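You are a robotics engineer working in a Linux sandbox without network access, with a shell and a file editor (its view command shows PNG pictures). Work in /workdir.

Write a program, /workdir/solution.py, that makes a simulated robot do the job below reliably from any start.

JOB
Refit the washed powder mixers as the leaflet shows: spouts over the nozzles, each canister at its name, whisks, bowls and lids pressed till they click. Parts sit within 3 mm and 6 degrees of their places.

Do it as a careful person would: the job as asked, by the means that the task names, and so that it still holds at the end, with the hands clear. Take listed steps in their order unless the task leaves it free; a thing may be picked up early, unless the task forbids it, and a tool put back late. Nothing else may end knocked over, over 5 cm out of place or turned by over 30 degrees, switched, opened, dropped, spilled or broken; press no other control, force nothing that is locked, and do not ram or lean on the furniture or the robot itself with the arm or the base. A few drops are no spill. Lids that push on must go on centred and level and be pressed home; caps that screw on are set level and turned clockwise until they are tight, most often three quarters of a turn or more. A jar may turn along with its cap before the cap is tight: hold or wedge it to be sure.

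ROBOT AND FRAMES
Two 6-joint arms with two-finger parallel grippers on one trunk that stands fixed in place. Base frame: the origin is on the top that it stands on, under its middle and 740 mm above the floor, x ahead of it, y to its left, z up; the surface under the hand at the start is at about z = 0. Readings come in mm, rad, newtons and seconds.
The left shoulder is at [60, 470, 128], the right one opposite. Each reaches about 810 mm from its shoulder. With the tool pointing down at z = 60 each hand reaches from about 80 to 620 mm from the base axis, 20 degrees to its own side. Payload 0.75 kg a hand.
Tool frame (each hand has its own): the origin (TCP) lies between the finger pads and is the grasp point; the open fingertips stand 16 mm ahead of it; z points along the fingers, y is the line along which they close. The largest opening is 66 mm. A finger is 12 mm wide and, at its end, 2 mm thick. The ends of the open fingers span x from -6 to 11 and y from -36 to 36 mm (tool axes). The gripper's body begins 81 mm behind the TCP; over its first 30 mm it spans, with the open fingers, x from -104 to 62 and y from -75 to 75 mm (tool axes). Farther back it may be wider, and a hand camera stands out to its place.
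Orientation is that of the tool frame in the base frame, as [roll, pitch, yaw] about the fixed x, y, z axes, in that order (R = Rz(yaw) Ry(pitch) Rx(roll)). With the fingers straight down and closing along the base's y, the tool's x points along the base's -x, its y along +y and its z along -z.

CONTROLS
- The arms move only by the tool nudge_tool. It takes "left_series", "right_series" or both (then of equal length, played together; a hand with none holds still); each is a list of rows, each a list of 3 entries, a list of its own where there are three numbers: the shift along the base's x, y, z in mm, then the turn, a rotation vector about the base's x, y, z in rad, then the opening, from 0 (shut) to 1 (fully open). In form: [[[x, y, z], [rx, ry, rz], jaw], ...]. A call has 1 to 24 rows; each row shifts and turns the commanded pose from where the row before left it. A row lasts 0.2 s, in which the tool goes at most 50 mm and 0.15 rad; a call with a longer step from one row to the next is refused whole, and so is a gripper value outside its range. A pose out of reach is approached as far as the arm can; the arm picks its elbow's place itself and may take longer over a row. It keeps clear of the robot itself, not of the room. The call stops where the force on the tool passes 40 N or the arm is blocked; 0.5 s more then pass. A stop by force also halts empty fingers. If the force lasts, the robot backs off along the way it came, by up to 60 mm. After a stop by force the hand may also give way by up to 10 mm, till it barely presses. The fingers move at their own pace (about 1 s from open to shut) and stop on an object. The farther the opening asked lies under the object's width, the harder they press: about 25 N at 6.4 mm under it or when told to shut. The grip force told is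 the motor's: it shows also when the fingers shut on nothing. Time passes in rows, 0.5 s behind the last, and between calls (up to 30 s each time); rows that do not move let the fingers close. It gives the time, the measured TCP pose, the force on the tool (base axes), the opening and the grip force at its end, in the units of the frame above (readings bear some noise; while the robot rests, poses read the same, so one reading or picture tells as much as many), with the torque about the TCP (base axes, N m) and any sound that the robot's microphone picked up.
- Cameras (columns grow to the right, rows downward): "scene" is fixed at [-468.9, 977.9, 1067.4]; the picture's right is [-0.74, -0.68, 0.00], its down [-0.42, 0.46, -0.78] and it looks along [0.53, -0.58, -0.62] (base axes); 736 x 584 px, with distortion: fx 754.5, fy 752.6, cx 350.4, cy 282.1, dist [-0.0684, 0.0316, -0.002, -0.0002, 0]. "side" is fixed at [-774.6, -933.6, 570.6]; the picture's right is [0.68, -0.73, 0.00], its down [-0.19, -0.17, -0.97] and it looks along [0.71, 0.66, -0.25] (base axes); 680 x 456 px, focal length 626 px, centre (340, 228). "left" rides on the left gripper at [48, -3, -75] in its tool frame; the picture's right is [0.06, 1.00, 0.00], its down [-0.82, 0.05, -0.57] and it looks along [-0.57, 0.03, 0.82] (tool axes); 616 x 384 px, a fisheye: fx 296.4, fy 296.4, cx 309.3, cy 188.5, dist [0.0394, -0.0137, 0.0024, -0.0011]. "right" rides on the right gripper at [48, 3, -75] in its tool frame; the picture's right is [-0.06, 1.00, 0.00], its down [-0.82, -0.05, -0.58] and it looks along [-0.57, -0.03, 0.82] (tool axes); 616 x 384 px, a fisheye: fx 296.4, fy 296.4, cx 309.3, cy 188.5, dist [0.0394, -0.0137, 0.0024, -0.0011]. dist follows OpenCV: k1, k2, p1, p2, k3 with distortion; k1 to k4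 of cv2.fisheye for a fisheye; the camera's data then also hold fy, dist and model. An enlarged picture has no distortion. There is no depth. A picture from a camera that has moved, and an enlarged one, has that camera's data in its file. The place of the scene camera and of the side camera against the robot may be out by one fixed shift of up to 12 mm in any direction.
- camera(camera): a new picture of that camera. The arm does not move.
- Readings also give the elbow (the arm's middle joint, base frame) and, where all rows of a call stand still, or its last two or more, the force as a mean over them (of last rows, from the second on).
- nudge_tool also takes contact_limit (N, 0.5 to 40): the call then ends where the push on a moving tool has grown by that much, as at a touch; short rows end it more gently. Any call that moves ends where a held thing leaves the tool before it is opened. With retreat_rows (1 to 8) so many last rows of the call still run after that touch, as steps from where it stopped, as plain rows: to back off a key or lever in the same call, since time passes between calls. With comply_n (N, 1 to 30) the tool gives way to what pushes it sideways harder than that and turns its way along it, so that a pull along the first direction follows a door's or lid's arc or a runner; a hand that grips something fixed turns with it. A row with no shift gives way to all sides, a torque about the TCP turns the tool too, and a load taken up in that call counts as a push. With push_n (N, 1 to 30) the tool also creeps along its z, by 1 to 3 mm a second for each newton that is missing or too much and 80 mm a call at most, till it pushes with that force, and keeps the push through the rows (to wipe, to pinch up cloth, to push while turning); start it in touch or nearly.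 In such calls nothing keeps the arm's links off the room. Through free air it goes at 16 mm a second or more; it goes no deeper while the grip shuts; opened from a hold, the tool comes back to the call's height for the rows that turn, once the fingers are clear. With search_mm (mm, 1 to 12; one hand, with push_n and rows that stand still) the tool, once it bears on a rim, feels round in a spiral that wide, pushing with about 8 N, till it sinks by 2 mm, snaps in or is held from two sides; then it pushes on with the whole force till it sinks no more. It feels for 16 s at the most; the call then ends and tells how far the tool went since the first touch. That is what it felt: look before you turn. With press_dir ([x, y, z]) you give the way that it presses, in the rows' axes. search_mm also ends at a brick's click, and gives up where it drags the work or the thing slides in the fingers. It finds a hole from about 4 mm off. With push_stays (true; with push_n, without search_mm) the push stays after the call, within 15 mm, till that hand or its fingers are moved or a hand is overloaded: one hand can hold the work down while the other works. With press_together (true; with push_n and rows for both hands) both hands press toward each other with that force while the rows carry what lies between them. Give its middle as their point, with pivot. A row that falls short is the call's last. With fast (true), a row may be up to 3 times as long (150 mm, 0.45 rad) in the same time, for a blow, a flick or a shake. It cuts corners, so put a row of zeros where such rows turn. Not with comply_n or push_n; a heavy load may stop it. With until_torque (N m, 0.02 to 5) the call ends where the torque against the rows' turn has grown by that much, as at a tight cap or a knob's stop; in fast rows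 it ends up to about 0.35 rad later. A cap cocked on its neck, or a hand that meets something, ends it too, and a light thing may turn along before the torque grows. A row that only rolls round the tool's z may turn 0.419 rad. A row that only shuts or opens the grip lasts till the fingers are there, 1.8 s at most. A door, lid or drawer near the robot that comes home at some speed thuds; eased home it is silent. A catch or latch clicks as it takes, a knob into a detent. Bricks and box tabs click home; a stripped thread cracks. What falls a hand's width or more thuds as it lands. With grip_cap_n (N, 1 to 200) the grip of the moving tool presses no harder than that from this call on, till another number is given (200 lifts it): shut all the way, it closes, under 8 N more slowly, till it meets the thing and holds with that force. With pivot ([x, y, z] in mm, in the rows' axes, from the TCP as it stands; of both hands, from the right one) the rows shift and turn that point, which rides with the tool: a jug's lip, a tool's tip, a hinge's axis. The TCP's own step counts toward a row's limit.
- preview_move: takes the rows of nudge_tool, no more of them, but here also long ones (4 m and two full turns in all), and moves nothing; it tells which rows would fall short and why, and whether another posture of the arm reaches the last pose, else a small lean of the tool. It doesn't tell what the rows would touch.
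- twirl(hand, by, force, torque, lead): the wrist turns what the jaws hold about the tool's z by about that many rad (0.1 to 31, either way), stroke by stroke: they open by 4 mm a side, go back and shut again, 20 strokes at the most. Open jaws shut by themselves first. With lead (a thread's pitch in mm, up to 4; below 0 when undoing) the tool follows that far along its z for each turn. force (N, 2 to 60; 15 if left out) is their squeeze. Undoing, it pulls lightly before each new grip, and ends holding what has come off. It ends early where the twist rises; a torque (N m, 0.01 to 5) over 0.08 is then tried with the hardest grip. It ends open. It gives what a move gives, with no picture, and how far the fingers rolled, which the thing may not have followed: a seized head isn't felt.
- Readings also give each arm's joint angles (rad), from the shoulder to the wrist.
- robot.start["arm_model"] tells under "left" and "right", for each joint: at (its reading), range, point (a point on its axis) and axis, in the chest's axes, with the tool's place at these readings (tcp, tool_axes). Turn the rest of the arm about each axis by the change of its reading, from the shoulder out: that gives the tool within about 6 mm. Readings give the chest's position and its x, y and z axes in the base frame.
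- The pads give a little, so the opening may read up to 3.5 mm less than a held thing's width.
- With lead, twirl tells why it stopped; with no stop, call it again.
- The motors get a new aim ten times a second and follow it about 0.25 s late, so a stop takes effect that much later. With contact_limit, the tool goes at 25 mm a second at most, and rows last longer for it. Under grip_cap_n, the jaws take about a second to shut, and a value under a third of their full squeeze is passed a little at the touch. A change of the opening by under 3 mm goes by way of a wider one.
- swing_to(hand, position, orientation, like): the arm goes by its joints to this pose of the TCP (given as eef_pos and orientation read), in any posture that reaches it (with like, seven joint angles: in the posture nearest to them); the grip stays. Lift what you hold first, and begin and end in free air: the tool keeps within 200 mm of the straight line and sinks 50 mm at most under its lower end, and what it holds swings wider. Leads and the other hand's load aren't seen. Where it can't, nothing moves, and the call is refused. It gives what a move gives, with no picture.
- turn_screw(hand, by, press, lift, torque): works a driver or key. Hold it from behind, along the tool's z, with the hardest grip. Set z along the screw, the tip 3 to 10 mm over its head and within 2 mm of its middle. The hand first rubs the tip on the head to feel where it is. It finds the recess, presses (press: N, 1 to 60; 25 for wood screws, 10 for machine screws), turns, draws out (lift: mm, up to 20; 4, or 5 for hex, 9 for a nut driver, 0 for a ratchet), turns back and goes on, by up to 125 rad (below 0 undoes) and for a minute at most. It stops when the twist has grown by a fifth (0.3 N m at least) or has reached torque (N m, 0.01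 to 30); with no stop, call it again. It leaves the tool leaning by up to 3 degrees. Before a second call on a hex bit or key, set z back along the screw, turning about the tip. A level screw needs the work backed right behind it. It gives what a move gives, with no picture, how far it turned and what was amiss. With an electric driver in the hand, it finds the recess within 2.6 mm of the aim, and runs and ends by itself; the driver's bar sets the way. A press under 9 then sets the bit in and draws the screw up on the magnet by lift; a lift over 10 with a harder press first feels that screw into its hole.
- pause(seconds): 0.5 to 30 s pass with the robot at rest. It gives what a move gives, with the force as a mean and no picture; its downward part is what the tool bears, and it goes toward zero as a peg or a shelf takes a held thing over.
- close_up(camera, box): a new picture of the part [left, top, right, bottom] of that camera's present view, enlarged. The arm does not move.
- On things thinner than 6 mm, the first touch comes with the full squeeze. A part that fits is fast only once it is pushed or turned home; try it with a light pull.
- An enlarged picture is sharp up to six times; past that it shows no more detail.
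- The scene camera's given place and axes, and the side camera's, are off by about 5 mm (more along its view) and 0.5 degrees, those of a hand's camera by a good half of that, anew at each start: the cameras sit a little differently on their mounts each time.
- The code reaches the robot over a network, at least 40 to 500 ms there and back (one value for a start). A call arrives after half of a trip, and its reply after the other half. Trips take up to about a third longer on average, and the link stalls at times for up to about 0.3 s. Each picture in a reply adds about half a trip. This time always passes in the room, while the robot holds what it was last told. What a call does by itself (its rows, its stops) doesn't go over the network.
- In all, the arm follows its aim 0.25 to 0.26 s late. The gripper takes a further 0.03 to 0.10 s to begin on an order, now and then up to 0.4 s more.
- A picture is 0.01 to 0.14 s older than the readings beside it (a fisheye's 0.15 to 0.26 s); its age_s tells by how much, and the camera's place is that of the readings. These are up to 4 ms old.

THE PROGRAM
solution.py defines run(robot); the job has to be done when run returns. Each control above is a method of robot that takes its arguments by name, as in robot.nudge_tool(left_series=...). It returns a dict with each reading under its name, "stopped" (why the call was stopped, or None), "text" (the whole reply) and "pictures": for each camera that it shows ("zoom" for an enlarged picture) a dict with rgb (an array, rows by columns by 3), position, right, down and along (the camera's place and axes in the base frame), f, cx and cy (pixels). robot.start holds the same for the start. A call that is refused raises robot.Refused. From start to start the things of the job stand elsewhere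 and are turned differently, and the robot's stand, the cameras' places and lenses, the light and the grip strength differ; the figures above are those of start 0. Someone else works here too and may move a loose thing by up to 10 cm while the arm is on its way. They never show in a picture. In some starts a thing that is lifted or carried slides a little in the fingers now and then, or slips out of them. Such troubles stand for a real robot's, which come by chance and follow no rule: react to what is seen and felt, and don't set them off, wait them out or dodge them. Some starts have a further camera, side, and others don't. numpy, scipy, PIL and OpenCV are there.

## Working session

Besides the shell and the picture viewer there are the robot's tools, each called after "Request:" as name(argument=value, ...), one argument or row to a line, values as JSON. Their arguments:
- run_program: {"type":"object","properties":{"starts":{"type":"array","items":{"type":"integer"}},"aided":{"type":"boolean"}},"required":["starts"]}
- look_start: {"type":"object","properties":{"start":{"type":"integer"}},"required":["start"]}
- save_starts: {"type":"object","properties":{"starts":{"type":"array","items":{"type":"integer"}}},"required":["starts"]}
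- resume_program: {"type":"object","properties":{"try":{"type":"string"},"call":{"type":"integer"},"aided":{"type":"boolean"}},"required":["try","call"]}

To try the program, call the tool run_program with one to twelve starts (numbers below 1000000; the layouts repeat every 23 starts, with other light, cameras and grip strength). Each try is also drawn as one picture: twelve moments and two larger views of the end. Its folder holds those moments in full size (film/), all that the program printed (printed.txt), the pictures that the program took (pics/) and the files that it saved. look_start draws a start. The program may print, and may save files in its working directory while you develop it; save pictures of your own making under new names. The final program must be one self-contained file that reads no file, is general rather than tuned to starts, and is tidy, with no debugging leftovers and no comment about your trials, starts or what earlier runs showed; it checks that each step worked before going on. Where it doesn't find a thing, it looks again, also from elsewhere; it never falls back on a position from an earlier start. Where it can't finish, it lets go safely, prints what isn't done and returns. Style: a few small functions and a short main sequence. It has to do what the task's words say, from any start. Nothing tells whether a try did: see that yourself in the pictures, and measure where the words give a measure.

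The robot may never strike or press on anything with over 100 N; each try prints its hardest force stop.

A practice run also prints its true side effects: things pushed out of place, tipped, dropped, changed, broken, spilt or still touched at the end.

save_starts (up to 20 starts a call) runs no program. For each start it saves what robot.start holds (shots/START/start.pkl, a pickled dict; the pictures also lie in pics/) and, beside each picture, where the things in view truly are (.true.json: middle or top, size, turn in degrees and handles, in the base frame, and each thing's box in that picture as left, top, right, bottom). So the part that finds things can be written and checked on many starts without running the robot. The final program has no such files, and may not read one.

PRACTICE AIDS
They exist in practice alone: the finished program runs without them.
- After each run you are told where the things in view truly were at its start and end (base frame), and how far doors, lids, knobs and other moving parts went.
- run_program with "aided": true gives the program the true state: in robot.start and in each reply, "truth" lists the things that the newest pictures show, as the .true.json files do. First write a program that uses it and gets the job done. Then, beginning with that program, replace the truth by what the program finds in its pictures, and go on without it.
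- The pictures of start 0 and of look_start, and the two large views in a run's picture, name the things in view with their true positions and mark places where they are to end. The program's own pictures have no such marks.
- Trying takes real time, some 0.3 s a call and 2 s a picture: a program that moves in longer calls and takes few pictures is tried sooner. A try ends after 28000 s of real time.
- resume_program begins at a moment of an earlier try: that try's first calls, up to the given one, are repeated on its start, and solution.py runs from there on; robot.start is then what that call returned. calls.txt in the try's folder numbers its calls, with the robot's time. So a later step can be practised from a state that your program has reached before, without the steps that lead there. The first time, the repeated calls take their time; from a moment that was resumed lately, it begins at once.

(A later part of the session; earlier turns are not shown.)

```bash
cd /workdir; cat dev/src/a_geom.py dev/src/b_shape.py dev/src/c_models.py
```

```text
"""Refit the two powder mixers.

Every part is found by colour, measured by fitting its known shape to the
edges in a hand camera's picture, gripped, measured again in the fingers and
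set in its place.  The machine itself is the gauge: its edges tell where the
hand truly is, whatever the motors read.  Lengths are in mm, angles in rad.
"""
import itertools

import cv2
import numpy as np
from scipy.sparse.csgraph import dijkstra
from scipy.spatial.transform import Rotation

# ---------------------------------------------------------------- geometry

X, Y, Z = np.eye(3)
DEG = np.pi / 180
norm = np.linalg.norm
K6, trail, log = np.array([1, 1, 1, 57.3, 57.3, 57.3]), [], print  #DEV
def f1(v): return '[' + ' '.join('%.1f' % x for x in np.ravel(v)) + ']'  #DEV


def unit(v):
    v = np.asarray(v, float)
    return v / np.maximum(norm(v, axis=-1, keepdims=True), 1e-12)


def rot(vector):
    return Rotation.from_rotvec(vector).as_matrix()


def rotvec(R):
    return Rotation.from_matrix(R).as_rotvec()


def turn(axis, angles):
    """Rotation matrices about the x (0), y (1) or z (2) axis."""
    R, i, j = np.zeros(np.shape(angles) + (3, 3)), (axis + 1) % 3, (axis + 2) % 3
    R[..., axis, axis], R[..., j, i], R[..., i, j] = 1, np.sin(angles), -np.sin(angles)
    R[..., i, i] = R[..., j, j] = np.cos(angles)
    return R


def pose(R, p=(0, 0, 0)):
    """A pose, or many, as 4 x 4 matrices."""
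    T = np.zeros(np.broadcast(R[..., 0], p).shape[:-1] + (4, 4))
    T[..., :3, :3], T[..., :3, 3], T[..., 3, 3] = R, p, 1
    return T


def flat(x, y, z=0.0, yaw=0.0):
    return pose(turn(2, yaw), np.stack(np.broadcast_arrays(x, y, z), -1))


def inv(T):
    R = np.swapaxes(T[..., :3, :3], -1, -2)
    return pose(R, -(R @ T[..., :3, 3:])[..., 0])


def grid(*ranges):
    """Every combination of the values, as one array for each range."""
    return np.reshape(np.meshgrid(*ranges, indexing="ij"), (len(ranges), -1))


def apply(T, points):
    """Points carried by a pose, or by each of many."""
    shift = T[:3, 3] if T.ndim == 2 else T[:, None, :3, 3]
    return np.asarray(points, float) @ np.swapaxes(T[..., :3, :3], -1, -2) + shift


def moved(T, step):
    """T shifted by step[:3] and turned about its own origin by step[3:], in its parent's axes."""
    return pose(rot(step[3:]) @ T[:3, :3], T[:3, 3] + step[:3])


def shifted(T, shift):
    return pose(T[:3, :3], T[:3, 3] + shift)


def offset(A, B):
    """The step that moves B to A."""
    return np.r_[A[:3, 3] - B[:3, 3], rotvec(A[:3, :3] @ B[:3, :3].T)]


def from_axes(axes, origin):
    u, _, vt = np.linalg.svd(np.array(axes, float).T)
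    return pose(u @ vt, origin)


def yaw_of(T):
    return np.arctan2(T[1, 0], T[0, 0])


def upright(T):
    return T[2, 2] > 0.99


def wrap(angle):
    return (angle + np.pi) % (2 * np.pi) - np.pi


def angle_between(a, b):
    return np.arctan2(norm(np.cross(a, b)), np.dot(a, b))


# ------------------------------------------------------------------ shapes

class Shape:
    """Triangles that hide things, and points along the edges that a picture can show.

    An edge row holds the point, its tangent, the normals of the two faces that meet there,
    whether they make a crease, and how truly the edge is modelled (mm).
    """

    def __init__(self, triangles, edges):
        self.triangles, self.edges = triangles, edges

    def __add__(self, other):
        return Shape(np.vstack([self.triangles, other.triangles]), np.vstack([self.edges, other.edges]))

    def placed(self, T):
        edges = self.edges.copy()
        edges[:, :3] = apply(T, edges[:, :3])
        for i in (3, 6, 9):
            edges[:, i:i + 3] = edges[:, i:i + 3] @ T[:3, :3].T
        return Shape(apply(T, self.triangles), edges)

    def clear(self):
        return Shape(self.triangles[:0], self.edges)

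    def edgeless(self):
        return Shape(self.triangles, self.edges[:0])

    def specks(self, count):
        """Points strewn evenly over the faces."""
        chance, t = np.random.default_rng(0), self.triangles
        areas = np.cumsum(norm(np.cross(t[:, 1] - t[:, 0], t[:, 2] - t[:, 0]), axis=1))
        chosen = t[np.searchsorted(areas, (np.arange(count) + 0.5) / count * areas[-1])]
        return np.sum(chosen * chance.dirichlet((1, 1, 1), count)[..., None], 1)

    def outline(self, eye):
        """The creases and silhouettes that face the eye."""
        e = self.edges
        a, b = (np.sum(e[:, i:i + 3] * (eye - e[:, :3]), 1) > 0 for i in (6, 9))
        return e[(a != b) | ((e[:, 12] > 0) & a)]


NOTHING = Shape(np.zeros((0, 3, 3)), np.zeros((0, 14)))


def solid(corners, quads, slack, spacing=2.37):
    """A shape from four-sided faces whose corners run counter-clockwise seen from outside."""
    corners, quads = np.array(corners, float), np.array(quads)
    c = corners[quads]
    normals = unit(np.cross(c[:, 2] - c[:, 0], c[:, 3] - c[:, 1]))
    sides = {}
    for normal, quad in zip(normals, quads):
        for i, j in zip(quad, np.roll(quad, -1)):
            sides.setdefault((min(i, j), max(i, j)), []).append(normal)
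    edges = []
    for (i, j), faces in sides.items():
        a, b = corners[i], corners[j]
        crease = len(faces) == 1 or faces[0] @ faces[1] < 0.85
        length = norm(b - a)
        if length > 0.1 and (crease or faces[0] @ faces[1] < 0.99999):
            count = int(length / spacing) + 1
            tail = np.r_[(b - a) / length, faces[0], faces[-1], crease, slack]
            edges += [np.r_[a + (b - a) * (k + 0.5) / count, tail] for k in range(count)]
    triangles = np.vstack([c[:, [0, 1, 2]], c[:, [0, 2, 3]]])
    area = norm(np.cross(triangles[:, 1] - triangles[:, 0], triangles[:, 2] - triangles[:, 0]), axis=1)
    return Shape(triangles[area > 1e-6], np.array(edges).reshape(-1, 14))


def loft(rings, slack, **more):
    """The skin over rings of equally many corners; a last ring like the first closes it."""
    rings = np.array(rings, float)
    closed = np.allclose(rings[0], rings[-1])
    m, n = len(rings) - closed, rings.shape[1]
    quads = [[i * n + k, i * n + (k + 1) % n, (i + 1) % m * n + (k + 1) % n, (i + 1) % m * n + k]
             for i in range(len(rings) - 1) for k in range(n)]
    return solid(rings[:m].reshape(-1, 3), quads, slack, **more)


def lathe(profile, slack=0.15, sides=40):
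    """A round shape from (radius, height) pairs that run up its outside."""
    a = np.arange(sides) * 2 * np.pi / sides
    return loft([np.c_[r * np.cos(a), r * np.sin(a), 0 * a + z] for r, z in profile], slack)


def rectangle(x0, x1, y0, y1, z):
    return [(x0, y0, z), (x1, y0, z), (x1, y1, z), (x0, y1, z)]


def block(corners, slack):
    return solid(corners, [[3, 2, 1, 0], [4, 5, 6, 7], [0, 1, 5, 4], [1, 2, 6, 5], [2, 3, 7, 6], [3, 0, 4, 7]], slack)


def box(x0, x1, y0, y1, z0, z1, slack=0.15):
    return block(rectangle(x0, x1, y0, y1, z0) + rectangle(x0, x1, y0, y1, z1), slack)


def walls(x0, x1, y0, y1, z0, z1, thick, slack=0.15):
    outer, inner = (x0, x1, y0, y1), (x0 + thick, x1 - thick, y0 + thick, y1 - thick)
    return loft([rectangle(*outer, z0), rectangle(*outer, z1), rectangle(*inner, z1), rectangle(*inner, z0)], slack)


def label(corners):
    return solid(corners, [[0, 1, 2, 3]], 0.1, spacing=1.53).clear()


def pipe(path, radius, slack=0.3):
    """A round pipe along (x, z) points."""
    path = np.array([(x, 0, z) for x, z in path], float)
    legs = unit(np.diff(path, axis=0))
    along = unit(np.vstack([legs[:1], legs[:-1] + legs[1:], legs[-1:]]))
    a = np.arange(16)[:, None] * np.pi / 8
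    return loft([p + radius * (np.cos(a) * Y + np.sin(a) * np.cross(t, Y)) for p, t in zip(path, along)], slack)


def hidden(points, triangles, margin=0.6):
    """Which points lie behind a triangle, both given from the eye."""
    normals = np.cross(triangles[:, 1] - triangles[:, 0], triangles[:, 2] - triangles[:, 0])
    facing = np.sum(normals * triangles[:, 0], 1) < 0
    triangles, normals = triangles[facing], normals[facing]
    rays = unit(points)
    inside = np.ones((len(points), len(triangles)), bool)
    for k in range(3):
        inside &= rays @ np.cross(triangles[:, k], triangles[:, (k + 1) % 3]).T <= 0
    i, j = np.nonzero(inside)
    depth = np.sum(normals[j] * triangles[j, 0], 1) / np.minimum(np.sum(normals[j] * rays[i], 1), -1e-9)
    covered = np.zeros(len(points), bool)
    covered[i[depth < norm(points[i], axis=1) - margin]] = True
    return covered


# ------------------------------------------------- the machine and its parts
# The machine's origin lies on the table between its two bosses, x toward its tower.
# A part's origin is the middle of its underside; a spout points along its -x.

LANES = (55.0, -55.0)
DECK, BRACKET, TOWER = 54.6, 35.8, 140.0
HOLE_X, BAY_X = -52.0, 102.0


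def bend(start, corner, end, count=5):
    t = np.linspace(0, 1, count)[:, None]
    return list((1 - t) ** 2 * start + 2 * t * (1 - t) * corner + t ** 2 * end)


def machine_shape():
    shape = (box(-34.3, 39.6, -99.2, 99.2, 3.1, DECK, 0.7) + box(39.6, 165.2, -99.2, 99.2, 3.1, TOWER, 0.7)
             + box(-67.8, -34.3, -79.6, 79.6, BRACKET - 4, BRACKET, 0.2) + box(-36.5, 168, -117.4, 117.4, 0.6, 3.1, 0.6)
             + label([(39.6, 20.1, 77.9), (39.6, -20.1, 77.9), (39.6, -20.1, 118), (39.6, 20.1, 118)]))
    lane = (lathe([(14.8, DECK), (14.8, 63.2), (13.5, 64.9), (0, 64.9)], 0.3)
            + lathe([(2.9, 64.9), (2.9, 74.8), (1.9, 75.8), (0, 75.8)], 0.3, 12)
            + lathe([(8.47, BRACKET), (8.45, BRACKET)]).clear().placed(flat(HOLE_X, 0))
            + loft([rectangle(42.1 + i, 161.7 - i, i - 32.6, 32.6 - i, z)
                    for i, z in ((0, TOWER), (0, 147.9), (2.4, 147.9), (4, 146.3), (4, TOWER))], 0.3, spacing=4.1)
            + label(rectangle(91, 113.1, -23.1, 23.1, TOWER))
            + label([(39.6, 31, 121), (39.6, -31, 121), (39.6, -31, 135), (39.6, 31, 135)]))
    return sum((lane.placed(flat(0, y)) for y in LANES), shape)


def finger_shape():
    """The finger on the tool's +y side, with the jaws shut."""
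    horn = block([(-25.2, 6.7, -51.2), (21.7, 7.1, -51.2), (21.7, 32.8, -51.2), (-25.2, 32.8, -51.2)]
                 + rectangle(-1.2, 9, 0, 1.55, 15.9), 0.1)
    drum = lathe([(0, 0), (13.5, 0), (13.5, 28), (0, 28)], sides=12).placed(pose(rot(-X * np.pi / 2), (13, 5.5, -48)))
    return Shape(horn.triangles, horn.edges[horn.edges[:, 2] > -40]) + (drum + box(-25, 21, 6.5, 34, -80, -51)).edgeless()


def fingers(gap):
    one = FINGER.placed(flat(0, gap / 2))
    other = one.placed(np.diag([1.0, -1, 1, 1]))
    return one + Shape(other.triangles[:, ::-1], other.edges)


MACHINE, FINGER = machine_shape(), finger_shape()
SEAL_SHAPE = lathe([(16.55, 0), (18.8, 0), (20, 1.3), (20, 7.7), (18.8, 9), (16.55, 9), (15.35, 7.7), (15.35, 1.3), (16.55, 0)])
WHISK_SHAPE = lathe([(0, 0), (14, 0), (14, 1.4), (6.47, 1.4)] + bend((6.47, 23), (6.47, 26), (3.5, 26)) + [(0, 26)], sides=32)
NOZZLE_SHAPE = lathe([(5, 0), (7.53, 0), (7.53, 21.6), (11.55, 21.6), (11.55, 34), (9.25, 34), (9.25, 24), (5, 22), (5, 0)],
                     sides=32)
CUP = lathe([(24.1, 0), (24.1, 32), (25, 36), (28.1, 42), (29, 46), (29, 62), (26.3, 62), (25.3, 60), (25.3, 46),
             (20.65, 33), (20.65, 0), (24.1, 0)], 0.25)
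SPOUT = pipe([(-22, 23)] + bend((-44, 21), (-52, 20.3), (-52, 13)) + [(-52, 7.3)], 5)
TRAP_SHAPE = lathe([(23, 0), (24.3, 0), (24.3, 8), (29, 8), (29, 18), (28.5, 20), (20.9, 20), (16.85, 13.6), (23, 8), (23, 0)])
CHUTE = pipe([(-55, 23)] + bend((-86, 23), (-96.4, 23), (-96.4, 12)) + [(-96.4, 5)], 9.2, 0.6)
CANISTER_SHAPE = (walls(-55.1, 55.1, -27.9, 27.9, 0, 35.3, 2.7, 0.4) + walls(-55.1, 55.1, -27.9, 27.9, 35.3, 100, 2.7).clear()
                  + CHUTE + label([(-55.1, 22.5, 63.3), (-55.1, -22.5, 63.3), (-55.1, -22.5, 79.2), (-55.1, 22.5, 79.2)]))
LID_SHAPE = (box(-55.5, 55.5, -28.25, 28.25, 6.8, 13.1, 0.3) + box(-51.3, 51.3, -24.1, 24.1, 0, 6.8, 0.4)
             + box(-25, 25, -6.6, 6.6, 13.1, 27.6, 0.6))
STAND_SHAPE = sum((lathe([(11.4, 8), (11.4, 22), (8.5, 22), (8.5, 8)], 0.5, 16).placed(flat(x, 0)) for x in (26, -26)),
                  box(-50, 50, -25, 25, 0, 8, 0.6))
LEAFLET_SHAPE = solid([(-96.5, 210, 0), (-96.5, -210, 0), (0, -210, 265), (0, 210, 265)], [[0, 1, 2, 3]], 1.5, spacing=6)
```

```bash
cd /workdir; cat dev/src/d_view.py dev/src/e_arm.py dev/src/f_gauge.py
```

```text
# ------------------------------------------------------------------ vision

class View:
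    """One picture, with its lens.  Points are given in the camera's own axes."""

    def __init__(self, picture):
        self.rgb = picture["rgb"]
        self.stated = from_axes([picture["right"], picture["down"], picture["along"]], picture["position"])
        self.focal = np.array([picture["f"], picture.get("fy", picture["f"])])
        self.centre = np.array([picture["cx"], picture["cy"]]) - 0.5
        self.model, self.dist = picture.get("model"), picture.get("dist")
        self.size = np.array(self.rgb.shape[1::-1])
        self.tones = cv2.GaussianBlur(self.rgb.astype(np.float32), (0, 0), 0.8) + 12

    def project(self, points):
        xy = points[..., :2] / np.maximum(points[..., 2:], 1e-3)
        r = np.maximum(norm(xy, axis=-1, keepdims=True), 1e-9)
        if self.model == "fisheye":
            a = np.arctan(r)
            xy = xy / r * a * np.polyval([*self.dist[::-1], 1], a * a)
        elif self.model:
            k1, k2, p1, p2, k3 = self.dist
            x, y, rr = xy[..., :1], xy[..., 1:], np.minimum(r * r, 1)
            xy = xy * np.polyval([k3, k2, k1, 1], rr) + np.concatenate(
                [2 * p1 * x * y + p2 * (rr + 2 * x * x), p1 * (rr + 2 * y * y) + 2 * p2 * x * y], -1)
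        return xy * self.focal + self.centre

    def holds(self, pixels, border=3):
        return np.all((pixels > border) & (pixels < self.size - 1 - border), -1)


def sample(image, pixels):
    grid = pixels.reshape(-1, pixels.shape[-2], 2).astype(np.float32)
    values = cv2.remap(image, grid[..., 0], grid[..., 1], cv2.INTER_LINEAR, borderMode=cv2.BORDER_REPLICATE)
    return values.reshape(pixels.shape[:-1] + image.shape[2:])


def seen_edges(view, shape, T, screens=NOTHING):
    """The edge rows of a shape at T that the picture shows, past the screens (both in camera axes)."""
    rows = shape.outline(inv(T)[:3, 3])
    points = apply(T, rows[:, :3])
    inside = (points[:, 2] > 10) & view.holds(view.project(points))
    rows, points = rows[inside], points[inside]
    return rows[~hidden(points, np.vstack([apply(T, shape.triangles), screens.triangles]))]


def traced(view, rows, T):
    """The edges' pixels and their unit normals in the picture."""
    points = apply(T, rows[:, :3])
    pixels = view.project(points)
    along = unit(view.project(points + 0.1 * rows[:, 3:6] @ T[:3, :3].T) - pixels)
    return pixels, along[:, ::-1] * [-1, 1]


def steps_across(view, pixels, normals, reach, keep=4):
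    """The strongest steps of tone across each edge: where they lie along its normal, and their strength."""
    across = np.arange(-reach - 2, reach + 3)
    line = pixels[:, None] + across[:, None] * normals[:, None]
    side = (normals[:, ::-1] * [1, -1])[:, None]
    profile = sum(sample(view.tones, line + k * side) for k in (-1.5, 0, 1.5)) / 3
    slope = norm(profile[:, 2:] - profile[:, :-2], axis=2)
    before, here, after = slope[:, :-2], slope[:, 1:-1], slope[:, 2:]
    peaks = np.where((here >= before) & (here > after), here / profile[:, 2:-2].mean(2), 0)
    places = across[2:-2] + 0.5 * (after - before) / np.maximum(2 * here - before - after, 1e-6)
    best = np.argsort(-peaks, axis=1)[:, :keep]
    return np.take_along_axis(places, best, 1), np.take_along_axis(peaks, best, 1)


def pixel_jacobian(view, rows, T, normals):
    """How a step of the pose (as for moved) carries each edge along its normal."""
    points = apply(T, rows[:, :3])
    pixels = view.project(points)
    slope = np.stack([np.sum((view.project(points + 0.01 * e) - pixels) * normals, 1) / 0.01 for e in (X, Y, Z)], 1)
    return np.hstack([slope, np.cross(points - T[:3, 3], slope)])


def best_shift(view, pixels, normals, weights, reach):
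    """The shift of the whole outline in the picture that lays it best on edges of the same direction."""
    gx, gy = (cv2.Sobel(np.log(cv2.GaussianBlur(view.tones, (0, 0), 1.0)), cv2.CV_32F, i, 1 - i, scale=0.25) for i in (1, 0))
    field = np.dstack([np.sum(gx * gx - gy * gy, 2), np.sum(2 * gx * gy, 2)])
    field /= norm(field, axis=2, keepdims=True) + 0.01
    field = np.pad(cv2.GaussianBlur(field, (0, 0), 1.0), ((reach, reach), (reach, reach), (0, 0)))
    doubled = np.c_[normals[:, 0] ** 2 - normals[:, 1] ** 2, 2 * normals[:, 0] * normals[:, 1]] * weights[:, None]
    score = np.zeros((2 * reach + 1,) * 2, np.float32)
    for (u, v), d in list(zip(np.rint(pixels).astype(int), doubled.astype(np.float32)))[::1 + len(pixels) // 700]:
        score += field[v:v + 2 * reach + 1, u:u + 2 * reach + 1] @ d
    return np.array(np.unravel_index(score.argmax(), score.shape))[::-1] - reach


class Fit:
    """A shape's pose in a camera's axes, the weight of that finding, and how well the edges bore it out."""

    def __init__(self, T, weight=np.zeros((6, 6)), support=0.0, count=0):
        self.T, self.weight, self.support, self.count = T, weight, support, count


def fit_shape(view, shape, start, spread, screens=NOTHING, reach=0, stages=(10, 5, 3)):
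    """Lay a shape on the picture's edges.  spread is the covariance of the start pose;
    with reach the outline is first sought that many pixels around."""
    prior, T = np.linalg.inv(spread), start
    for stage, span in enumerate(stages):
        rows = seen_edges(view, shape, T, screens)
        if len(rows) < 12:
            return Fit(start)
        pixels, normals = traced(view, rows, T)
        if reach and stage == 0:
            shift = best_shift(view, pixels, normals, 1 / (0.3 + rows[:, 13]), reach)
            J = pixel_jacobian(view, rows, T, normals) / np.sqrt(len(rows) / 10)
            T = moved(T, np.linalg.solve(J.T @ J + prior, J.T @ (normals @ shift) / np.sqrt(len(rows) / 10)))
            pixels, normals = traced(view, rows, T)
        places, strength = steps_across(view, pixels, normals, span)
        trust = np.clip((strength - 0.03) / 0.12, 0, 1) * np.sqrt(strength / (strength[:, :1] + 1e-6))
        noise = np.hypot(0.45, rows[:, 13] * view.focal[0] / norm(apply(T, rows[:, :3]), axis=1))
        J = pixel_jacobian(view, rows, T, normals)
        for width in span * np.array([0.6, 0.45, 0.3, 0.2, 0.15]):
            miss = places - np.sum((view.project(apply(T, rows[:, :3])) - pixels) * normals, 1)[:, None]
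            scale = np.hypot(width, 1.5 * noise)[:, None]
            votes = trust * np.exp(-0.5 * (miss / scale) ** 2)
            pick = votes.argmax(1)[:, None]
            vote, miss = (np.take_along_axis(a, pick, 1)[:, 0] for a in (votes, miss))
            w = vote / (6 * (noise ** 2 + 0.3 * width ** 2))
            weight = J.T @ (J * w[:, None])
            T = moved(T, np.linalg.solve(weight + prior, J.T @ (w * miss) - prior @ offset(T, start)))
    fit = Fit(T, weight, np.average(vote, weights=1 / (0.3 + rows[:, 13])), len(rows))
    fit.rows, fit.vote, fit.miss, fit.normals, fit.w = rows, vote, miss, normals, w  #DEV
    return fit


# -------------------------------------------------------------------- arms

UPPER_ARM, CROOK, FOREARM, HAND = 305.9, 0.1959, 300.0, 199.7
FULL_GAP = 66.0
STICTION = np.array([5, 9.5, 5.5, 2.3, 2, 3.5]) / 1000  # how far each joint's aim leads it before it moves
LEVERS = np.array([450, 400, 300, 90, 180, 70])  # about how far the hand goes with a radian of each joint
STILL = np.zeros(6)


class Trouble(Exception):
    """A step did not work out."""


def linkage(q, shoulder):
    """For joint angles (or many): the tool's pose, a point on each joint's axis, and those axes."""
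    q = np.moveaxis(q, -1, 0)
    waist = turn(2, q[0])
    forearm = waist @ turn(1, q[1] + q[2])
    rolled = forearm @ turn(2, q[3])
    hand = rolled @ turn(1, q[4]) @ turn(2, q[5])
    elbow = shoulder + UPPER_ARM * (waist @ turn(1, q[1] + CROOK))[..., 2]
    wrist = elbow + FOREARM * forearm[..., 2]
    points = np.stack([shoulder + 0 * elbow] * 2 + [elbow] + [wrist] * 3, -2)
    axes = np.stack([waist[..., 2], waist[..., 1], waist[..., 1], forearm[..., 2], rolled[..., 1], hand[..., 2]], -2)
    return pose(hand, wrist + HAND * hand[..., 2]), points, axes


def joint_angles(T, shoulder):
    """The joint angles for a tool pose (or many); a pose beyond reach gives a straight arm."""
    wrist = T[..., :3, 3] - HAND * T[..., :3, 2] - shoulder
    span = norm(wrist, axis=-1)
    waist, lean = np.arctan2(wrist[..., 1], wrist[..., 0]), np.arccos(wrist[..., 2] / span)
    up, down = (np.arccos(np.clip((a * a + span * span - b * b) / (2 * a * span), -1, 1))
                for a, b in ((UPPER_ARM, FOREARM), (FOREARM, UPPER_ARM)))
    R = np.swapaxes(turn(2, waist) @ turn(1, lean + down), -1, -2) @ T[..., :3, :3]
    return np.stack([waist, lean - up - CROOK, up + down + CROOK, np.arctan2(R[..., 1, 2], R[..., 0, 2]),
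                     np.arccos(np.clip(R[..., 2, 2], -1, 1)), np.arctan2(R[..., 2, 1], -R[..., 2, 0])], -1)


def weight_torques(q):
    """What the arm's own weight puts on each joint (N m)."""
    T, points, axes = linkage(q, np.zeros(3))
    centres = np.array([0.6 * points[2], 0.7 * points[2] + 0.3 * points[3], 0.3 * points[2] + 0.7 * points[3],
                        T[:3, 3] - 115 * T[:3, 2] - 7 * T[:3, 0]])
    borne = np.array([0.8, 0.32, 0.41, 0.72]) * (np.arange(6)[:, None] <= [1, 2, 3, 5])
    return np.sum(np.cross(np.sum(borne[..., None] * (centres - points[:, None]), 1), -0.00981 * Z) * axes, 1)


class Arm:
    """One arm.  Its poses are true ones: the motors' readings put right by self.errors, which are
    six joint offsets, six joint flexes (rad per N m) and a step of the tool on the wrist."""

    def __init__(self, robot, side):
        model = robot.start["arm_model"][side]
        self.robot, self.side, self.reading = robot, side, robot.start
        self.shoulder = np.add(model["point"][1], robot.start["chest position"])
        self.limits = np.array(model["range"])[[0, 1, 3, 4, 5, 6]]
        self.lens = View(robot.start["pictures"][side])
        self.stated_mount = inv(self.read_pose()) @ self.lens.stated
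        self.mount, self.mount_support = self.stated_mount, 0.0
        self.errors, self.fix, self.lead = np.zeros(18), np.eye(4), np.zeros(6)
        self.jaw, self.load, self.shunned = 1.0, None, []

    def read(self, name):
        return np.array(self.reading[f"{self.side}_{name}"])

    def read_pose(self):
        return pose(Rotation.from_euler("xyz", self.read("orientation")).as_matrix(), self.read("eef_pos"))

    def joints(self):
        return joint_angles(self.read_pose(), self.shoulder)

    def slack(self, q):
        return self.errors[:6] + self.errors[6:12] * weight_torques(q)

    def tool_at(self, q):
        return linkage(q + self.slack(q), self.shoulder)[0] @ moved(np.eye(4), self.errors[12:])

    def tool(self):
        """Where the tool is; self.fix is what the last look at the machine added to the model."""
        return self.fix @ self.tool_at(self.joints())

    def true_joints(self):
        return self.joints() + wrap(joint_angles(self.tool(), self.shoulder) - self.joints())

    def joints_for(self, T):
        q = joint_angles(inv(self.fix) @ T @ inv(moved(np.eye(4), self.errors[12:])), self.shoulder)
        return q - self.slack(q - self.errors[:6])

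    def play(self, steps, **options):
        """Send steps of the tool (as for moved) and tell why they were stopped, if they were."""
        rows = [[s[:3].tolist(), s[3:].tolist(), float(self.jaw)] for s in np.reshape(steps, (-1, 6))]
        for i in range(0, len(rows), 24):
            try:
                self.reading = self.robot.nudge_tool(**{f"{self.side}_series": rows[i:i + 24]}, **options)
            except self.robot.Refused as refusal:
                raise Trouble(f"a move was refused: {refusal}")
            stopped = self.reading["stopped"] or next((self.reading[key] for key in self.reading if "out of reach" in key), None)
            log('    STOP', self.robot.n, stopped[:110]) if stopped and 'it sank' not in stopped else None  #DEV
            log('    HEARD', self.robot.n, self.reading['heard']) if self.reading.get('heard') else None  #DEV
            if stopped:
                return stopped

    def steer(self, path, **options):
        """Move the joints' aims as along a path of joint angles, and keep track of how far they lead the joints."""
        for step in np.diff(path, axis=0):
            self.lead = np.clip(self.lead + step, -STICTION, STICTION)
        T = linkage(path, self.shoulder)[0]
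        steps = [offset(b, a) for a, b in zip(T, T[1:])]
        shares = [int(max(norm(step[:3]) / 49, norm(step[3:]) / 0.148)) + 1 for step in steps]
        return self.play([step / n for step, n in zip(steps, shares) for _ in range(n)] + [STILL], **options)

    def follow(self, waypoints, pace):
        """Go by the joints through closely set waypoints, easing in and out."""
        path = np.vstack([self.joints(), waypoints])
        T = linkage(path, self.shoulder)[0]
        turns = Rotation.from_matrix(T[1:, :3, :3] @ np.swapaxes(T[:-1, :3, :3], 1, 2)).magnitude()
        effort = np.r_[0, np.cumsum(np.maximum(norm(np.diff(T[:, :3, 3], axis=0), axis=1) / 44, turns / 0.135) / pace)]
        speed = np.r_[0.2, 0.6, np.ones(max(0, int(effort[-1]) - 1)), 0.7, 0.4, 0.2, 0.08, 0.03]
        marks = np.r_[0, np.cumsum(speed)] * effort[-1] / speed.sum()
        return self.steer(np.stack([np.interp(marks, effort, column) for column in path.T], 1))

    def slide(self, T, pace=1.0, **options):
        """Go straight to T: first the aims take up the joints' friction, then the joints ease along."""
        start, here = self.joints(), self.tool()
        step = offset(T, here)
        t = np.linspace(0, 1, int(4 + 1.2 * np.sqrt(norm(step[:3]) + 200 * norm(step[3:])) / pace))
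        line = np.array([self.joints_for(moved(here, share * step)) for share in t * t * (3 - 2 * t)])
        line -= line[0]
        way = np.sign(line[-1]) * (np.abs(line[-1]) > 0.0012)
        take_up = way * STICTION - np.abs(way) * self.lead
        stopped = self.steer(start + np.vstack([STILL, 0.45 * take_up, 0.8 * take_up, take_up + np.abs(way) * line[1:]]), **options)
        stuck = (way != 0) & ((self.joints() - start) * way < np.minimum(0.0025, np.abs(line[-1]) / 2))
        self.lead[stuck] *= 0.75
        return stopped

    def swivelled(self, goal, point):
        """The tool turned by the wrist's joints, the finest ones, so that it heads as at the goal and a point of it
        lies plumb over its place there."""
        T = self.tool()
        T = T @ flat(0, 0, 0, offset(goal, T)[5] / min(T[2, 2], -0.5))
        wrist = T[:3, 3] - HAND * T[:3, 2]
        reach = apply(T, point) - wrist
        wanted = np.r_[(apply(goal, point) - wrist)[:2], 0]
        wanted[2] = -np.sqrt(max(0, reach @ reach - wanted @ wanted))
        return pose(rot(np.cross(unit(reach), unit(wanted))), wrist) @ shifted(T, -wrist)

    def settle(self, T, point=(0, 0, 0), within=1.0, level=3.0, heading=0.025, tries=5):
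        """Bring the tool to T, till one point of it is within so many mm of its place sideways and in level."""
        for left in range(tries, -1, -1):
            miss, askew = apply(T, point) - apply(self.tool(), point), offset(T, self.tool())[3:]
            trail.append('%.1f,%.1f/%.1f' % (norm(miss[:2]), miss[2], norm(askew) / DEG))  #DEV
            near = norm(miss[:2]) < 3.5 and abs(miss[2]) < level and norm(askew) < 0.025
            if not left or (near and norm(miss[:2]) < within and abs(askew[2]) < heading):
                break
            stopped = self.slide(self.swivelled(T, point) if near else T)
            if stopped:
                raise Trouble(f"the hand was stopped: {stopped}")
        log('  settle', *trail); trail.clear()  #DEV
        if norm(miss[:2]) > within + 3 or abs(miss[2]) > level + 4 or norm(askew) > 0.05:
            raise Trouble("the hand does not get to its place")

    def grip(self, gap, **options):
        self.jaw = gap / FULL_GAP
        self.play([STILL] * 2, **options)

    def look(self, points=()):
        """A picture from the hand's camera, enlarged round the points if they lie close enough together."""
        lens = self.lens
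        pixels = lens.project(apply(inv(self.tool() @ self.mount), points)) if len(points) else np.array([(0, 0), lens.size])
        low, high = np.maximum(pixels.min(0), 0), np.minimum(pixels.max(0), lens.size)
        if max(high - low) > 1.15 * lens.size[1]:
            view = View(self.robot.camera(camera=self.side)["pictures"][self.side])
        else:
            half = np.clip(max(high - low) / 2, 52, lens.size[1] / 2)
            middle = np.clip((low + high) / 2, half, lens.size - half)
            frame = np.rint(np.r_[middle - half, middle + half]).astype(int).tolist()
            view = View(self.robot.close_up(camera=self.side, box=frame)["pictures"]["zoom"])
        view.arm, view.joints, view.gap = self, self.joints(), self.read("finger_gap")
        view.camera, view.screens = self.tool() @ self.mount, fingers(view.gap).placed(inv(self.mount)).edgeless()
        return view


# ------------------------------------------------------------- calibration

def spread(mm, degrees):
    """A pose's covariance from its standard errors, each one number or three."""
    return np.diag(np.r_[np.ones(3) * mm, np.ones(3) * degrees * DEG] ** 2)


def lever(arm):
    """Carries a small step about one point to a point that lies by arm from it."""
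    return np.block([[np.eye(3), -np.cross(np.eye(3), arm)], [np.zeros((3, 3)), np.eye(3)]])


def both(R):
    return np.kron(np.eye(2), R)


def camera_doubt(view, T, mm, degrees):
    """The covariance that a doubt about the camera's place lays on a thing at T."""
    A = lever(T[:3, 3] - view.camera[:3, 3])
    return A @ spread(mm, degrees) @ A.T


def measure(view, shape, T, doubt, screens=NOTHING, **options):
    """fit_shape for a shape thought to be at T in the room; the screens are given in the room too."""
    eye = inv(view.camera)
    B = both(eye[:3, :3])
    fit = fit_shape(view, shape, eye @ T, B @ doubt @ B.T, view.screens + screens.placed(eye), **options)
    fit.seen, fit.T, fit.weight = fit.T, view.camera @ fit.T, B.T @ fit.weight @ B
    return fit


class Gauge:
    """Finds the machine's place and both arms' errors from the hand cameras' views of the machine."""

    ARM_DOUBT = np.r_[[0.04] * 6, 1e-6, 0.002, 0.007, 0.01, 0.01, 1e-6, [1.0] * 3, [0.005] * 3]
    MACHINE_DOUBT = np.array([100, 100, 0.3, 1e-4, 1e-4, 0.3])

    def __init__(self, arms, machine):
        self.arms, self.machine, self.sights = arms, machine, []
        self.prior = np.r_[self.ARM_DOUBT, self.ARM_DOUBT, self.MACHINE_DOUBT] ** -2
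        self.covariance = np.diag(1 / self.prior)

    def slopes(self, arm, q):
        """How the machine, as seen from these joint angles, parts from the model with each unknown."""
        tool, points, axes = linkage(q + arm.slack(q), arm.shoulder)
        joints = np.vstack([np.cross(axes, self.machine[:3, 3] - points).T, axes.T])
        J = np.hstack([np.zeros((6, 36)), -np.eye(6)])
        first = 18 * self.arms.index(arm)
        J[:, first:first + 18] = np.hstack([joints, joints * weight_torques(q),
                                            lever(self.machine[:3, 3] - tool[:3, 3]) @ both(tool[:3, :3])])
        return J

    def doubt(self, view):
        J = self.slopes(view.arm, view.joints)
        return J @ self.covariance @ J.T + camera_doubt(view, self.machine, 0.8, 0.15)

    def add(self, view, fit):
        doubt = np.linalg.inv(fit.weight + np.linalg.inv(spread(50, 20))) + camera_doubt(view, self.machine, 0.6, 0.1)
        self.sights.append((view.arm, view.joints, fit.seen, np.linalg.inv(doubt)))
        for robust in (len(self.sights) > 12, True, True):
            self.solve(robust)

    def solve(self, robust):
        H = np.diag(self.prior)
        g = -self.prior * np.r_[self.arms[0].errors, self.arms[1].errors, 0, 0, self.machine[2, 3], 0, 0, 0]
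        for arm, q, seen, weight in self.sights:
            miss, J = offset(self.machine, arm.tool_at(q) @ arm.mount @ seen), self.slopes(arm, q)
            weight = weight / (1 + robust * (miss @ weight @ miss) / 15)
            H, g = H + J.T @ weight @ J, g + J.T @ weight @ miss
        self.covariance = np.linalg.inv(H)
        step = self.covariance @ g
        self.arms[0].errors += step[:18]
        self.arms[1].errors += step[18:36]
        self.machine = moved(self.machine, step[36:])
```

```bash
cd /workdir; cat dev/src/g_room.py dev/src/h_start.py dev/src/i_kinds.py
```

```text
# ------------------------------------------------------ obstacles and paths

def cuboid(x0, x1, y0, y1, z0, z1):
    return flat((x0 + x1) / 2, (y0 + y1) / 2, (z0 + z1) / 2), np.array([x1 - x0, y1 - y0, z1 - z0]) / 2, False


def cylinder(radius, z0, z1, x=0.0, y=0.0):
    return flat(x, y, (z0 + z1) / 2), np.array([radius, radius, (z1 - z0) / 2]), True


def set_at(T, solids):
    return [(T @ S, half, is_round) for S, half, is_round in solids]


MACHINE_SOLIDS = ([cuboid(-34.3, 39.6, -99.2, 99.2, 0, DECK), cuboid(39.6, 165.2, -99.2, 99.2, 0, TOWER),
                   cuboid(-67.8, -34.3, -79.6, 79.6, BRACKET - 4, BRACKET), cuboid(-36.5, 168, -117.4, 117.4, 0, 3.1)]
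                  + [solid for y in LANES for solid in (cuboid(42, 162, y - 32.6, y + 32.6, 100, 148),
                                                        cylinder(14.8, 40, 65, y=y), cylinder(3, 40, 76, y=y))])
TABLE_TOP = cuboid(-2000, 2000, -2000, 2000, -400, 0)
ROBOT_SOLIDS = ([cylinder(50, 0, 90), cylinder(70, 380, 600, -181)] + set_at(pose(rot(-20 * DEG * Y), (10, 0, 60)), [cylinder(22, 0, 450)])
                + [cylinder(radius, 0, top, 60, y) for y in (470, -470) for radius, top in ((132, 20), (115, 80), (62, 170))])


def clearances(balls, solids):
    """How far each ball (x, y, z, radius) stays from the solids, as far as that is under 50 mm."""
    x, y, z, radius = np.array(balls.reshape(-1, 4).T, np.float32, order="C")
    gaps, reach = np.full(len(x), 50.0), 50 + radius
    for T, half, is_round in solids:
        (cx, cy, cz), (ex, ey, ez) = np.float32([T[:3, 3], np.abs(T[:3, :3]) @ half])
        near = np.flatnonzero(np.maximum(np.maximum(np.abs(x - cx) - ex, np.abs(y - cy) - ey), z - (cz + ez)) < reach)
        local = np.abs(T[:3, :3].T @ [x[near] - cx, y[near] - cy, z[near] - cz])
        if is_round:
            local[0], local[1] = np.hypot(local[0], local[1]), 0
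        beyond = local - half[:, None]
        gap = norm(np.maximum(beyond, 0), axis=0) + np.minimum(beyond.max(0), 0) - radius[near]
        gaps[near] = np.minimum(gaps[near], gap)
    return gaps.reshape(balls.shape[:-1])


def hand_balls(gap):
    """Balls that cover the hand, in the tool's axes."""
    half = []
    for z in (15.9, 9, 1, -8, -18):
        u = (15.9 - z) / 67
        half += [(x, y, z, 4 * u) for x in np.linspace(-1.2 - 24 * u, 9 + 13 * u, 3) for y in (7 * u, 1.6 + 30 * u)]
    half += [(x, y, z, 12) for z, xs, ys in ((-33, (-11, 10), (14, 17)), (-50, (-17, 0, 19), (15, 25)), (-68, (-15, 15), (25,)))
             for x in xs for y in ys]
    half = np.array(half) + [0, gap / 2, 0, 0]
    body = [(x, y, -96, 17) for x in (-12, 14) for y in (-60, -36, -12, 12, 36, 60)]
    body += [(x, y, -87, 7) for x in (-20, 0, 20) for y in (-69, 69)]
    body += [(50, 0, -78, 17), (34, 0, -86, 14), (-48, 0, -116, 22), (-80, 8, -116, 33), (-80, -8, -116, 33),
             (0, 0, -125, 40), (0, 0, -160, 42), (0, 0, -200, 48)]
    return np.vstack([half, half * [1, -1, 1, 1], body])


def arm_clearance(arm, q, balls, solids):
    """The least clearance of the forearm and of the balls that ride on the tool, for each row of true joint angles."""
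    T, points, _ = linkage(q, arm.shoulder)
    share = np.linspace(0.15, 0.8, 5)[:, None]
    centres = np.concatenate([apply(T, balls[:, :3]), points[:, 2:3] * share + points[:, 3:4] * (1 - share)], 1)
    radii = np.broadcast_to(np.r_[balls[:, 3], [36] * 5][:, None], centres.shape[:2] + (1,))
    return clearances(np.concatenate([centres, radii], -1), solids + [TABLE_TOP]).min(1)


def joint_room(arm, q):
    """How far true joint angles stay from the joints' limits, a straight elbow and a straight wrist."""
    low, high = np.clip(arm.limits.T + arm.errors[:6] + [[0.06], [-0.06]], -2.9, 2.9)
    low[2], low[4] = CROOK + max(0, arm.errors[2]) + 0.22, 0.25
    return np.minimum(q - low, high - q).min(-1)


def hand_pose(point, heading, tilt, roll=0.0):
    """The tool leaning toward the heading; with no roll its camera rides behind it."""
    return pose(turn(2, heading) @ turn(1, np.pi - tilt) @ turn(2, roll), point)


def backed(T, up, back):
    """A tool pose (or many) raised by up and drawn back along its own axis."""
    return pose(T[..., :3, :3], T[..., :3, 3] + np.multiply.outer(up, Z) - np.expand_dims(back, -1) * T[..., :3, 2])


def home(arm):
    return hand_pose(arm.shoulder + [250, 0, 190], 0, 0.1)


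def carried_balls(arm):
    balls = hand_balls(max(arm.jaw * FULL_GAP, arm.read("finger_gap")))
    if arm.load:
        points = arm.load.kind.shape.edges[:, :3]
        points = apply(arm.load.in_hand, points[::len(points) // 60])
        balls = np.vstack([balls, np.c_[points, np.full(len(points), 2)]])
    return balls


def between(a, b):
    return np.linspace(a, b, 2 + int(norm((b - a) * LEVERS) / 14))


def spills(arm):
    return arm.load is not None and arm.load.kind in (MATCHA, COCOA)


def stepping_stones(arm, ends):
    """Joint angles to choose a way from: its two ends, places over them, and many more round the straight way."""
    chance = np.random.default_rng(0)
    over = [backed(T, *grid((0, 25, 60, 110, 170), (0, 30, 70)))[1:] for T in linkage(ends, arm.shoulder)[0]]
    q = ends[0] + chance.uniform(-0.1, 1.1, (1200, 1)) * (ends[1] - ends[0])
    q += chance.normal([0, -0.3, 0, 0, 0, 0], [0.35, 0.3, 0.4, 0.25, 0.35, 0.2], q.shape) * chance.uniform(0.2, 1.2, (len(q), 1))
    if spills(arm):
        T, points, _ = linkage(q, arm.shoulder)
        R = rot(1.8 * np.cross(T[:, :3, :3] @ arm.load.in_hand[:3, 2], unit(T[:, :3, :3] @ arm.load.in_hand[:3, 2] + Z))) @ T[:, :3, :3]
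        q = joint_angles(pose(R, points[:, 3] + HAND * R[..., 2]), arm.shoulder)
    return np.vstack([ends, joint_angles(np.vstack(over), arm.shoulder), q])


class Way:
    """A way for a hand and its load from one set of true joint angles to another."""

    def __init__(self, arm, ends, solids):
        self.arm, self.ends, self.solids, self.balls = arm, ends, solids, carried_balls(arm)
        self.end_gaps, self.end_room = arm_clearance(arm, ends, self.balls, solids), joint_room(arm, ends).min()

    def tolls(self, q):
        """1 in the open, more near things and the joints' limits, and inf where the arm must not be."""
        gaps, room = arm_clearance(self.arm, q, self.balls, self.solids), joint_room(self.arm, q)
        least = np.minimum(10, np.min(self.end_gaps - 1.5 + 0.03 * norm((q[:, None] - self.ends) * LEVERS, axis=2), 1))
        tolls = 1 + (np.maximum(0, 35 - gaps) / 10) ** 2 + (np.maximum(0, 0.25 - room) / 0.1) ** 2
        if spills(self.arm):
            tolls += ((1 - (linkage(q, self.arm.shoulder)[0] @ self.arm.load.in_hand)[:, 2, 2]) / 0.025) ** 2
        return np.where((gaps > least) & (room > min(0.04, self.end_room - 0.01)), tolls, np.inf)

    def costs(self, starts, goals):
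        """What it costs to go straight by the joints from each start to its goal."""
        legs = [between(a, b) for a, b in zip(starts, goals)]
        tolls = np.split(self.tolls(np.vstack(legs)), np.cumsum([len(leg) for leg in legs[:-1]], dtype=int))
        return np.array([toll.mean() for toll in tolls]) * (norm((goals - starts) * LEVERS, axis=1) + 1)

    def cheapest(self, stones, costs):
        """The cheapest chain of stones from the first to the second; the costs are guesses till they are checked."""
        checked = np.zeros(costs.shape, bool)
        for _ in range(200):
            totals, before = dijkstra(costs, indices=0, return_predecessors=True)
            if np.isinf(totals[1]):
                break
            chain = [1]
            while chain[0]:
                chain.insert(0, before[chain[0]])
            legs = [(a, b) for a, b in zip(chain, chain[1:]) if not checked[a, b]]
            if not legs:
                return stones[chain]
            a, b = np.transpose(legs)
            costs[a, b] = costs[b, a] = self.costs(stones[a], stones[b])
            checked[a, b] = checked[b, a] = True
        raise Trouble("no clear way for the hand")

    def find(self):
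        """The corners of the way."""
        if self.costs(self.ends[:1], self.ends[1:])[0] < 1.3 * norm((self.ends[1] - self.ends[0]) * LEVERS) + 60:
            return self.ends
        stones = stepping_stones(self.arm, self.ends)
        tolls = self.tolls(stones)
        keep = np.union1d([0, 1], np.flatnonzero(np.isfinite(tolls))[:350])
        stones, tolls = stones[keep], np.minimum(tolls[keep], 30)
        lengths = norm((stones[:, None] - stones) * LEVERS, axis=2) + 1
        near = lengths <= np.sort(lengths, 1)[:, :20].max(1)
        corners = self.cheapest(stones, np.where(near | near.T, lengths * (tolls[:, None] + tolls) / 2 + 15, np.inf))
        corners = np.vstack([corners[0], corners[-1], corners[1:-1]])
        return self.cheapest(corners, norm((corners[:, None] - corners) * LEVERS, axis=2) + 1)


def travel(arm, T, solids):
    """Take the hand and its load to T."""
    way = Way(arm, np.array([arm.true_joints(), joint_angles(T, arm.shoulder)]), solids)
    corners = way.find()
    path = np.vstack([between(a, b)[1:] for a, b in zip(corners, corners[1:])])
    pace = (0.8 if arm.load else 1.0) / np.minimum(way.tolls(path), 9) ** 0.25
    log('  way', len(corners), 'gap %.0f room %.2f' % (arm_clearance(arm, path, way.balls, solids).min(), joint_room(arm, path).min())) if pace.min() < 0.5 else None  #DEV
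    stopped = arm.follow([arm.joints_for(U) for U in linkage(path, arm.shoulder)[0]], pace)
    if stopped:
        raise Trouble(f"the hand was stopped on its way: {stopped}")
# ------------------------------------------------------- getting the bearings

def find_mount(arm):
    """Find where the camera truly sits on the hand, from how it sees the fingers."""
    view = arm.look(apply(arm.tool(), grid((-10, 10), (-45, 45), (-10, 20)).T))
    for along in range(-16, 17, 4):
        fit = fit_shape(view, fingers(view.gap), shifted(inv(arm.stated_mount), along * Z), spread(3.5, 0.3), reach=40)
        if fit.support > arm.mount_support:
            arm.mount, arm.mount_support = inv(fit.T), fit.support
    log('MOUNT', arm.side, 'sup %.2f' % arm.mount_support, f1(offset(inv(arm.mount), inv(arm.stated_mount)) * K6))  #DEV


def sight_machine(view, gauge, screens=NOTHING):
    """Measure the machine in a view, from where the gauge expects it."""
    doubt = gauge.doubt(view)
    reach = 3 * np.sqrt(np.trace(doubt[:3, :3])) * view.focal[0] / norm(gauge.machine[:3, 3] - view.camera[:3, 3])
    return measure(view, MACHINE, gauge.machine, 2 * doubt, screens, reach=int(np.clip(reach, 8, 60)), stages=(9, 5, 3, 3))


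def search_machine(view):
    """The best of many tries to lay the machine on a picture, anywhere between the arms."""
    fits = []
    for x, y, yaw in itertools.product((230, 310, 390), (-80, 0, 80), (-0.1, 0.1)):
        T = flat(x, y, 0, yaw)
        fits.append(measure(view, MACHINE, T, spread((40, 40, 1), (0.1, 0.1, 6)) + camera_doubt(view, T, 8, 2.5),
                            reach=45, stages=(12, 8, 5)))
    best = max(fits, key=lambda fit: fit.support * np.sqrt(fit.count))
    return measure(view, MACHINE, best.T, spread(10, 2), stages=(6, 4, 3))


# ------------------------------------------------------------ kinds of parts

class Grasps:
    """Tool poses, in a part's axes, that grip it.

    A grip tells where the fingers meet the part (x, sideways, height), how low they may go, the width there,
    how much that grip is disliked, and from which headings it can be taken.  The fingers may come askew by a tip
    or a twist, which the part follows as they shut, and steeply from above instead of along their own axis.
    Leans of over 60 degrees are for a part that lies on its side.
    """

    def __init__(self, grips, turns, leans, tips=(0,), twists=(0,), steeps=(0,), deepest=14):
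        rows = np.hstack([grid(*np.transpose([(n, *grip[:6])]), grip[6], leans, tips, twists, steeps)
                          for n, grip in enumerate(grips)])
        n, x, side, height, floor, self.width, dislike, heading, lean, tip, twist, self.steep = rows
        slant = np.where(np.abs(lean) > 60, 3, (lean / 35) ** 2 + (np.maximum(0, lean - 15) / 25) ** 2)
        self.dislike = dislike + slant + (twist / 20) ** 2
        self.family = np.unique(np.c_[n, lean, heading % (360 // turns)], axis=0, return_inverse=True)[1].ravel()
        lean, tip = lean * DEG, tip * DEG
        depth = height - floor - 5 * np.abs(np.sin(lean)) - self.width / 2 * np.abs(np.sin(tip))
        bite = np.minimum(depth / np.maximum(np.cos(lean), 0.01), deepest)
        spot = flat(x, 0, height, heading * DEG) @ flat(0, side)
        hand = pose(turn(1, np.pi - lean)) @ flat(-3.5, 0, bite - 15.9)
        self.held, self.open = spot @ hand, spot @ pose(turn(2, twist * DEG) @ turn(0, tip)) @ hand


class Kind:
    """What is known of a thing: its colour, looks and bulk, how many turns leave it the same, and how it may rest
    if not upright on the table (first of all, lying there)."""

    def __init__(self, name, colour, shape, solids, turns, rests=()):
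        self.name, self.colour, self.shape, self.solids, self.turns = name, colour, shape, solids, turns
        self.rests, self.size = [np.eye(4), *rests], np.ptp(shape.edges[:, :2], axis=0)
        self.known_by(shape, shape, turns)

    def known_by(self, coloured, body, body_turns, spout=None):
        """The faces that show its colour, and its body, which so many turns leave the same but for the spout."""
        self.specks, self.body, self.body_turns, self.spout = coloured.specks(60), body, body_turns, spout
        return self

    def seated(self, x, z, depth, over=0.0, clicks=False):
        """Its seat in a lane, how deep it goes into that, and from what height it has to come down."""
        self.seat, self.depth, self.hover, self.clicks = (x, z), depth, max(over, depth) + 16, clicks
        return self

    def gripped(self, *grips, rough=(), squeeze=25.0, leans=range(-55, 56, 5), **askew):
        """The grips that can seat it, and rough ones that only serve to get it out of a tight spot."""
        self.grasps, self.squeeze = Grasps(grips, self.turns, range(-60, 61, 10)), squeeze
        self.rough = Grasps(rough or grips, self.turns, leans, steeps=(0, 1), **askew)
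        return self


def lying(degrees, middle, height):
    """A part tipped over by so many degrees, with the point that far up its axis at that height."""
    return pose(rot(Y * degrees * DEG), Z * height) @ flat(0, 0, -middle)


def canister(name, colour):
    return (Kind(name, colour, CANISTER_SHAPE, [cuboid(-55.1, 55.1, -27.9, 27.9, 0, 100), cuboid(-106, -55, -9.2, 9.2, 5, 32)], 1)
            .known_by(walls(-55.1, 55.1, -27.9, 27.9, 0, 35, 0.1), box(-55.1, 55.1, -27.9, 27.9, 0, 100), 2, CHUTE)
            .seated(BAY_X, TOWER, 7.9).gripped(*[(x, 0, 86, 70, 55.8, d, (0, 180)) for x, d in ((-8, 0), (-25, 1.5), (10, 1.5))]))


ROUND, FINELY = range(0, 360, 15), np.arange(0, 360, 7.5)
SEAL = (Kind("seal", "red", SEAL_SHAPE, [cylinder(20, 0, 9)], 24).seated(0, DECK, 10.3, 21)
        .gripped((0, 0, 6, 1.5, 40, 0, ROUND), squeeze=6, tips=(-10, 0, 10),
                 rough=[(0, side, 6, 1.5, 4.7, 0, FINELY) for side in (17.7, -17.7)]))
WHISK = (Kind("whisk", "white", WHISK_SHAPE, [cylinder(14, 0, 8), cylinder(6.5, 0, 26)], 24).seated(0, 66.3, 9.5, clicks=True)
         .gripped((0, 0, 19, 10, 13, 0, ROUND), tips=range(-20, 21, 10), rough=[(0, 0, 20, 11, 13, 0, FINELY)]))
NOZZLE = (Kind("nozzle", "amber", NOZZLE_SHAPE, [cylinder(7.5, 0, 22), cylinder(11.6, 21.6, 34)], 24,
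               [lying(79.5, 17, 10.4), flat(0, 0, 8), lying(64, 17, 14)])
          .seated(HOLE_X, BRACKET - 21.6, 21.6)
          .gripped((0, 0, 29, 23.5, 23.1, 0, ROUND), rough=[(0, 0, 28, 21.5, 23.1, 0, FINELY)],
                   leans=range(-110, 111, 10), deepest=6.5))
BOWL = (Kind("bowl", "grey", CUP + SPOUT, [cylinder(24.1, 0, 40), cylinder(29, 36, 62), cuboid(-57, -20, -5, 5, 7, 28)], 1)
        .known_by(lathe([(28, 50), (28, 62), (26, 62), (26, 50)]), CUP, 36, SPOUT).seated(0, DECK, 10.3, 36.4, clicks=True)
        .gripped((0, 0, 55, 46, 58, 0, ROUND), rough=[(0, side, 55, 47, 3.7, 0, ROUND) for side in (27.1, -27.1)]))
TRAP = (Kind("steam trap", "black", TRAP_SHAPE, [cylinder(29, 0, 20)], 24).seated(0, DECK + 54, 8)
        .gripped((0, 0, 14.5, 9, 58, 0, ROUND), tips=range(-30, 31, 10),
                 rough=[(0, side, 13.5, 5, 12.2, 0, FINELY) for side in (22.9, -22.9)]))
MATCHA, COCOA = canister("matcha canister", "green"), canister("cocoa canister", "brown")
LID = (Kind("lid", "black", LID_SHAPE, [cuboid(-55.5, 55.5, -28.3, 28.3, 0, 13.1), cuboid(-25, 25, -6.6, 6.6, 0, 27.6)], 2)
       .seated(BAY_X, TOWER + 93.2, 6.8, clicks=True)
       .gripped((0, 0, 22, 15, 13.2, 0, (0, 180)), (0, 0, 22, 15, 50, 1.5, (90, 270)), tips=(-10, 0, 10), twists=range(-30, 31, 10),
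                rough=[(x, 0, 22, 15, 13.2, abs(x) / 30, (0, 180)) for x in (-15, 0, 15)]))
STAND = Kind("nozzle stand", "blue", STAND_SHAPE,
             [cuboid(-50, 50, -25, 25, 0, 8), cylinder(11.5, 0, 22, 26), cylinder(11.5, 0, 22, -26)], 2)
LEAFLET = Kind("leaflet", "white", LEAFLET_SHAPE,
               [cuboid(0, 97, -212, 212, 0, 265)] + set_at(pose(rot(20 * DEG * Y), (-96.5, 0, 0)), [cuboid(-2, 90, -212, 212, 0, 283)]), 1)
LEAFLET.specks = np.array([(-96.5 + z * 0.364, y, z) for y in range(-203, 204, 14) for z in (6, 16)])


class Thing:
    """A part or a bystander.  bound is the lane that it is meant for, lane the one in which it is seated;
    in_hand and width are set while it is held."""

    def __init__(self, kind, T):
        self.kind, self.T = kind, T
        self.bound = self.lane = self.in_hand = self.width = None
```

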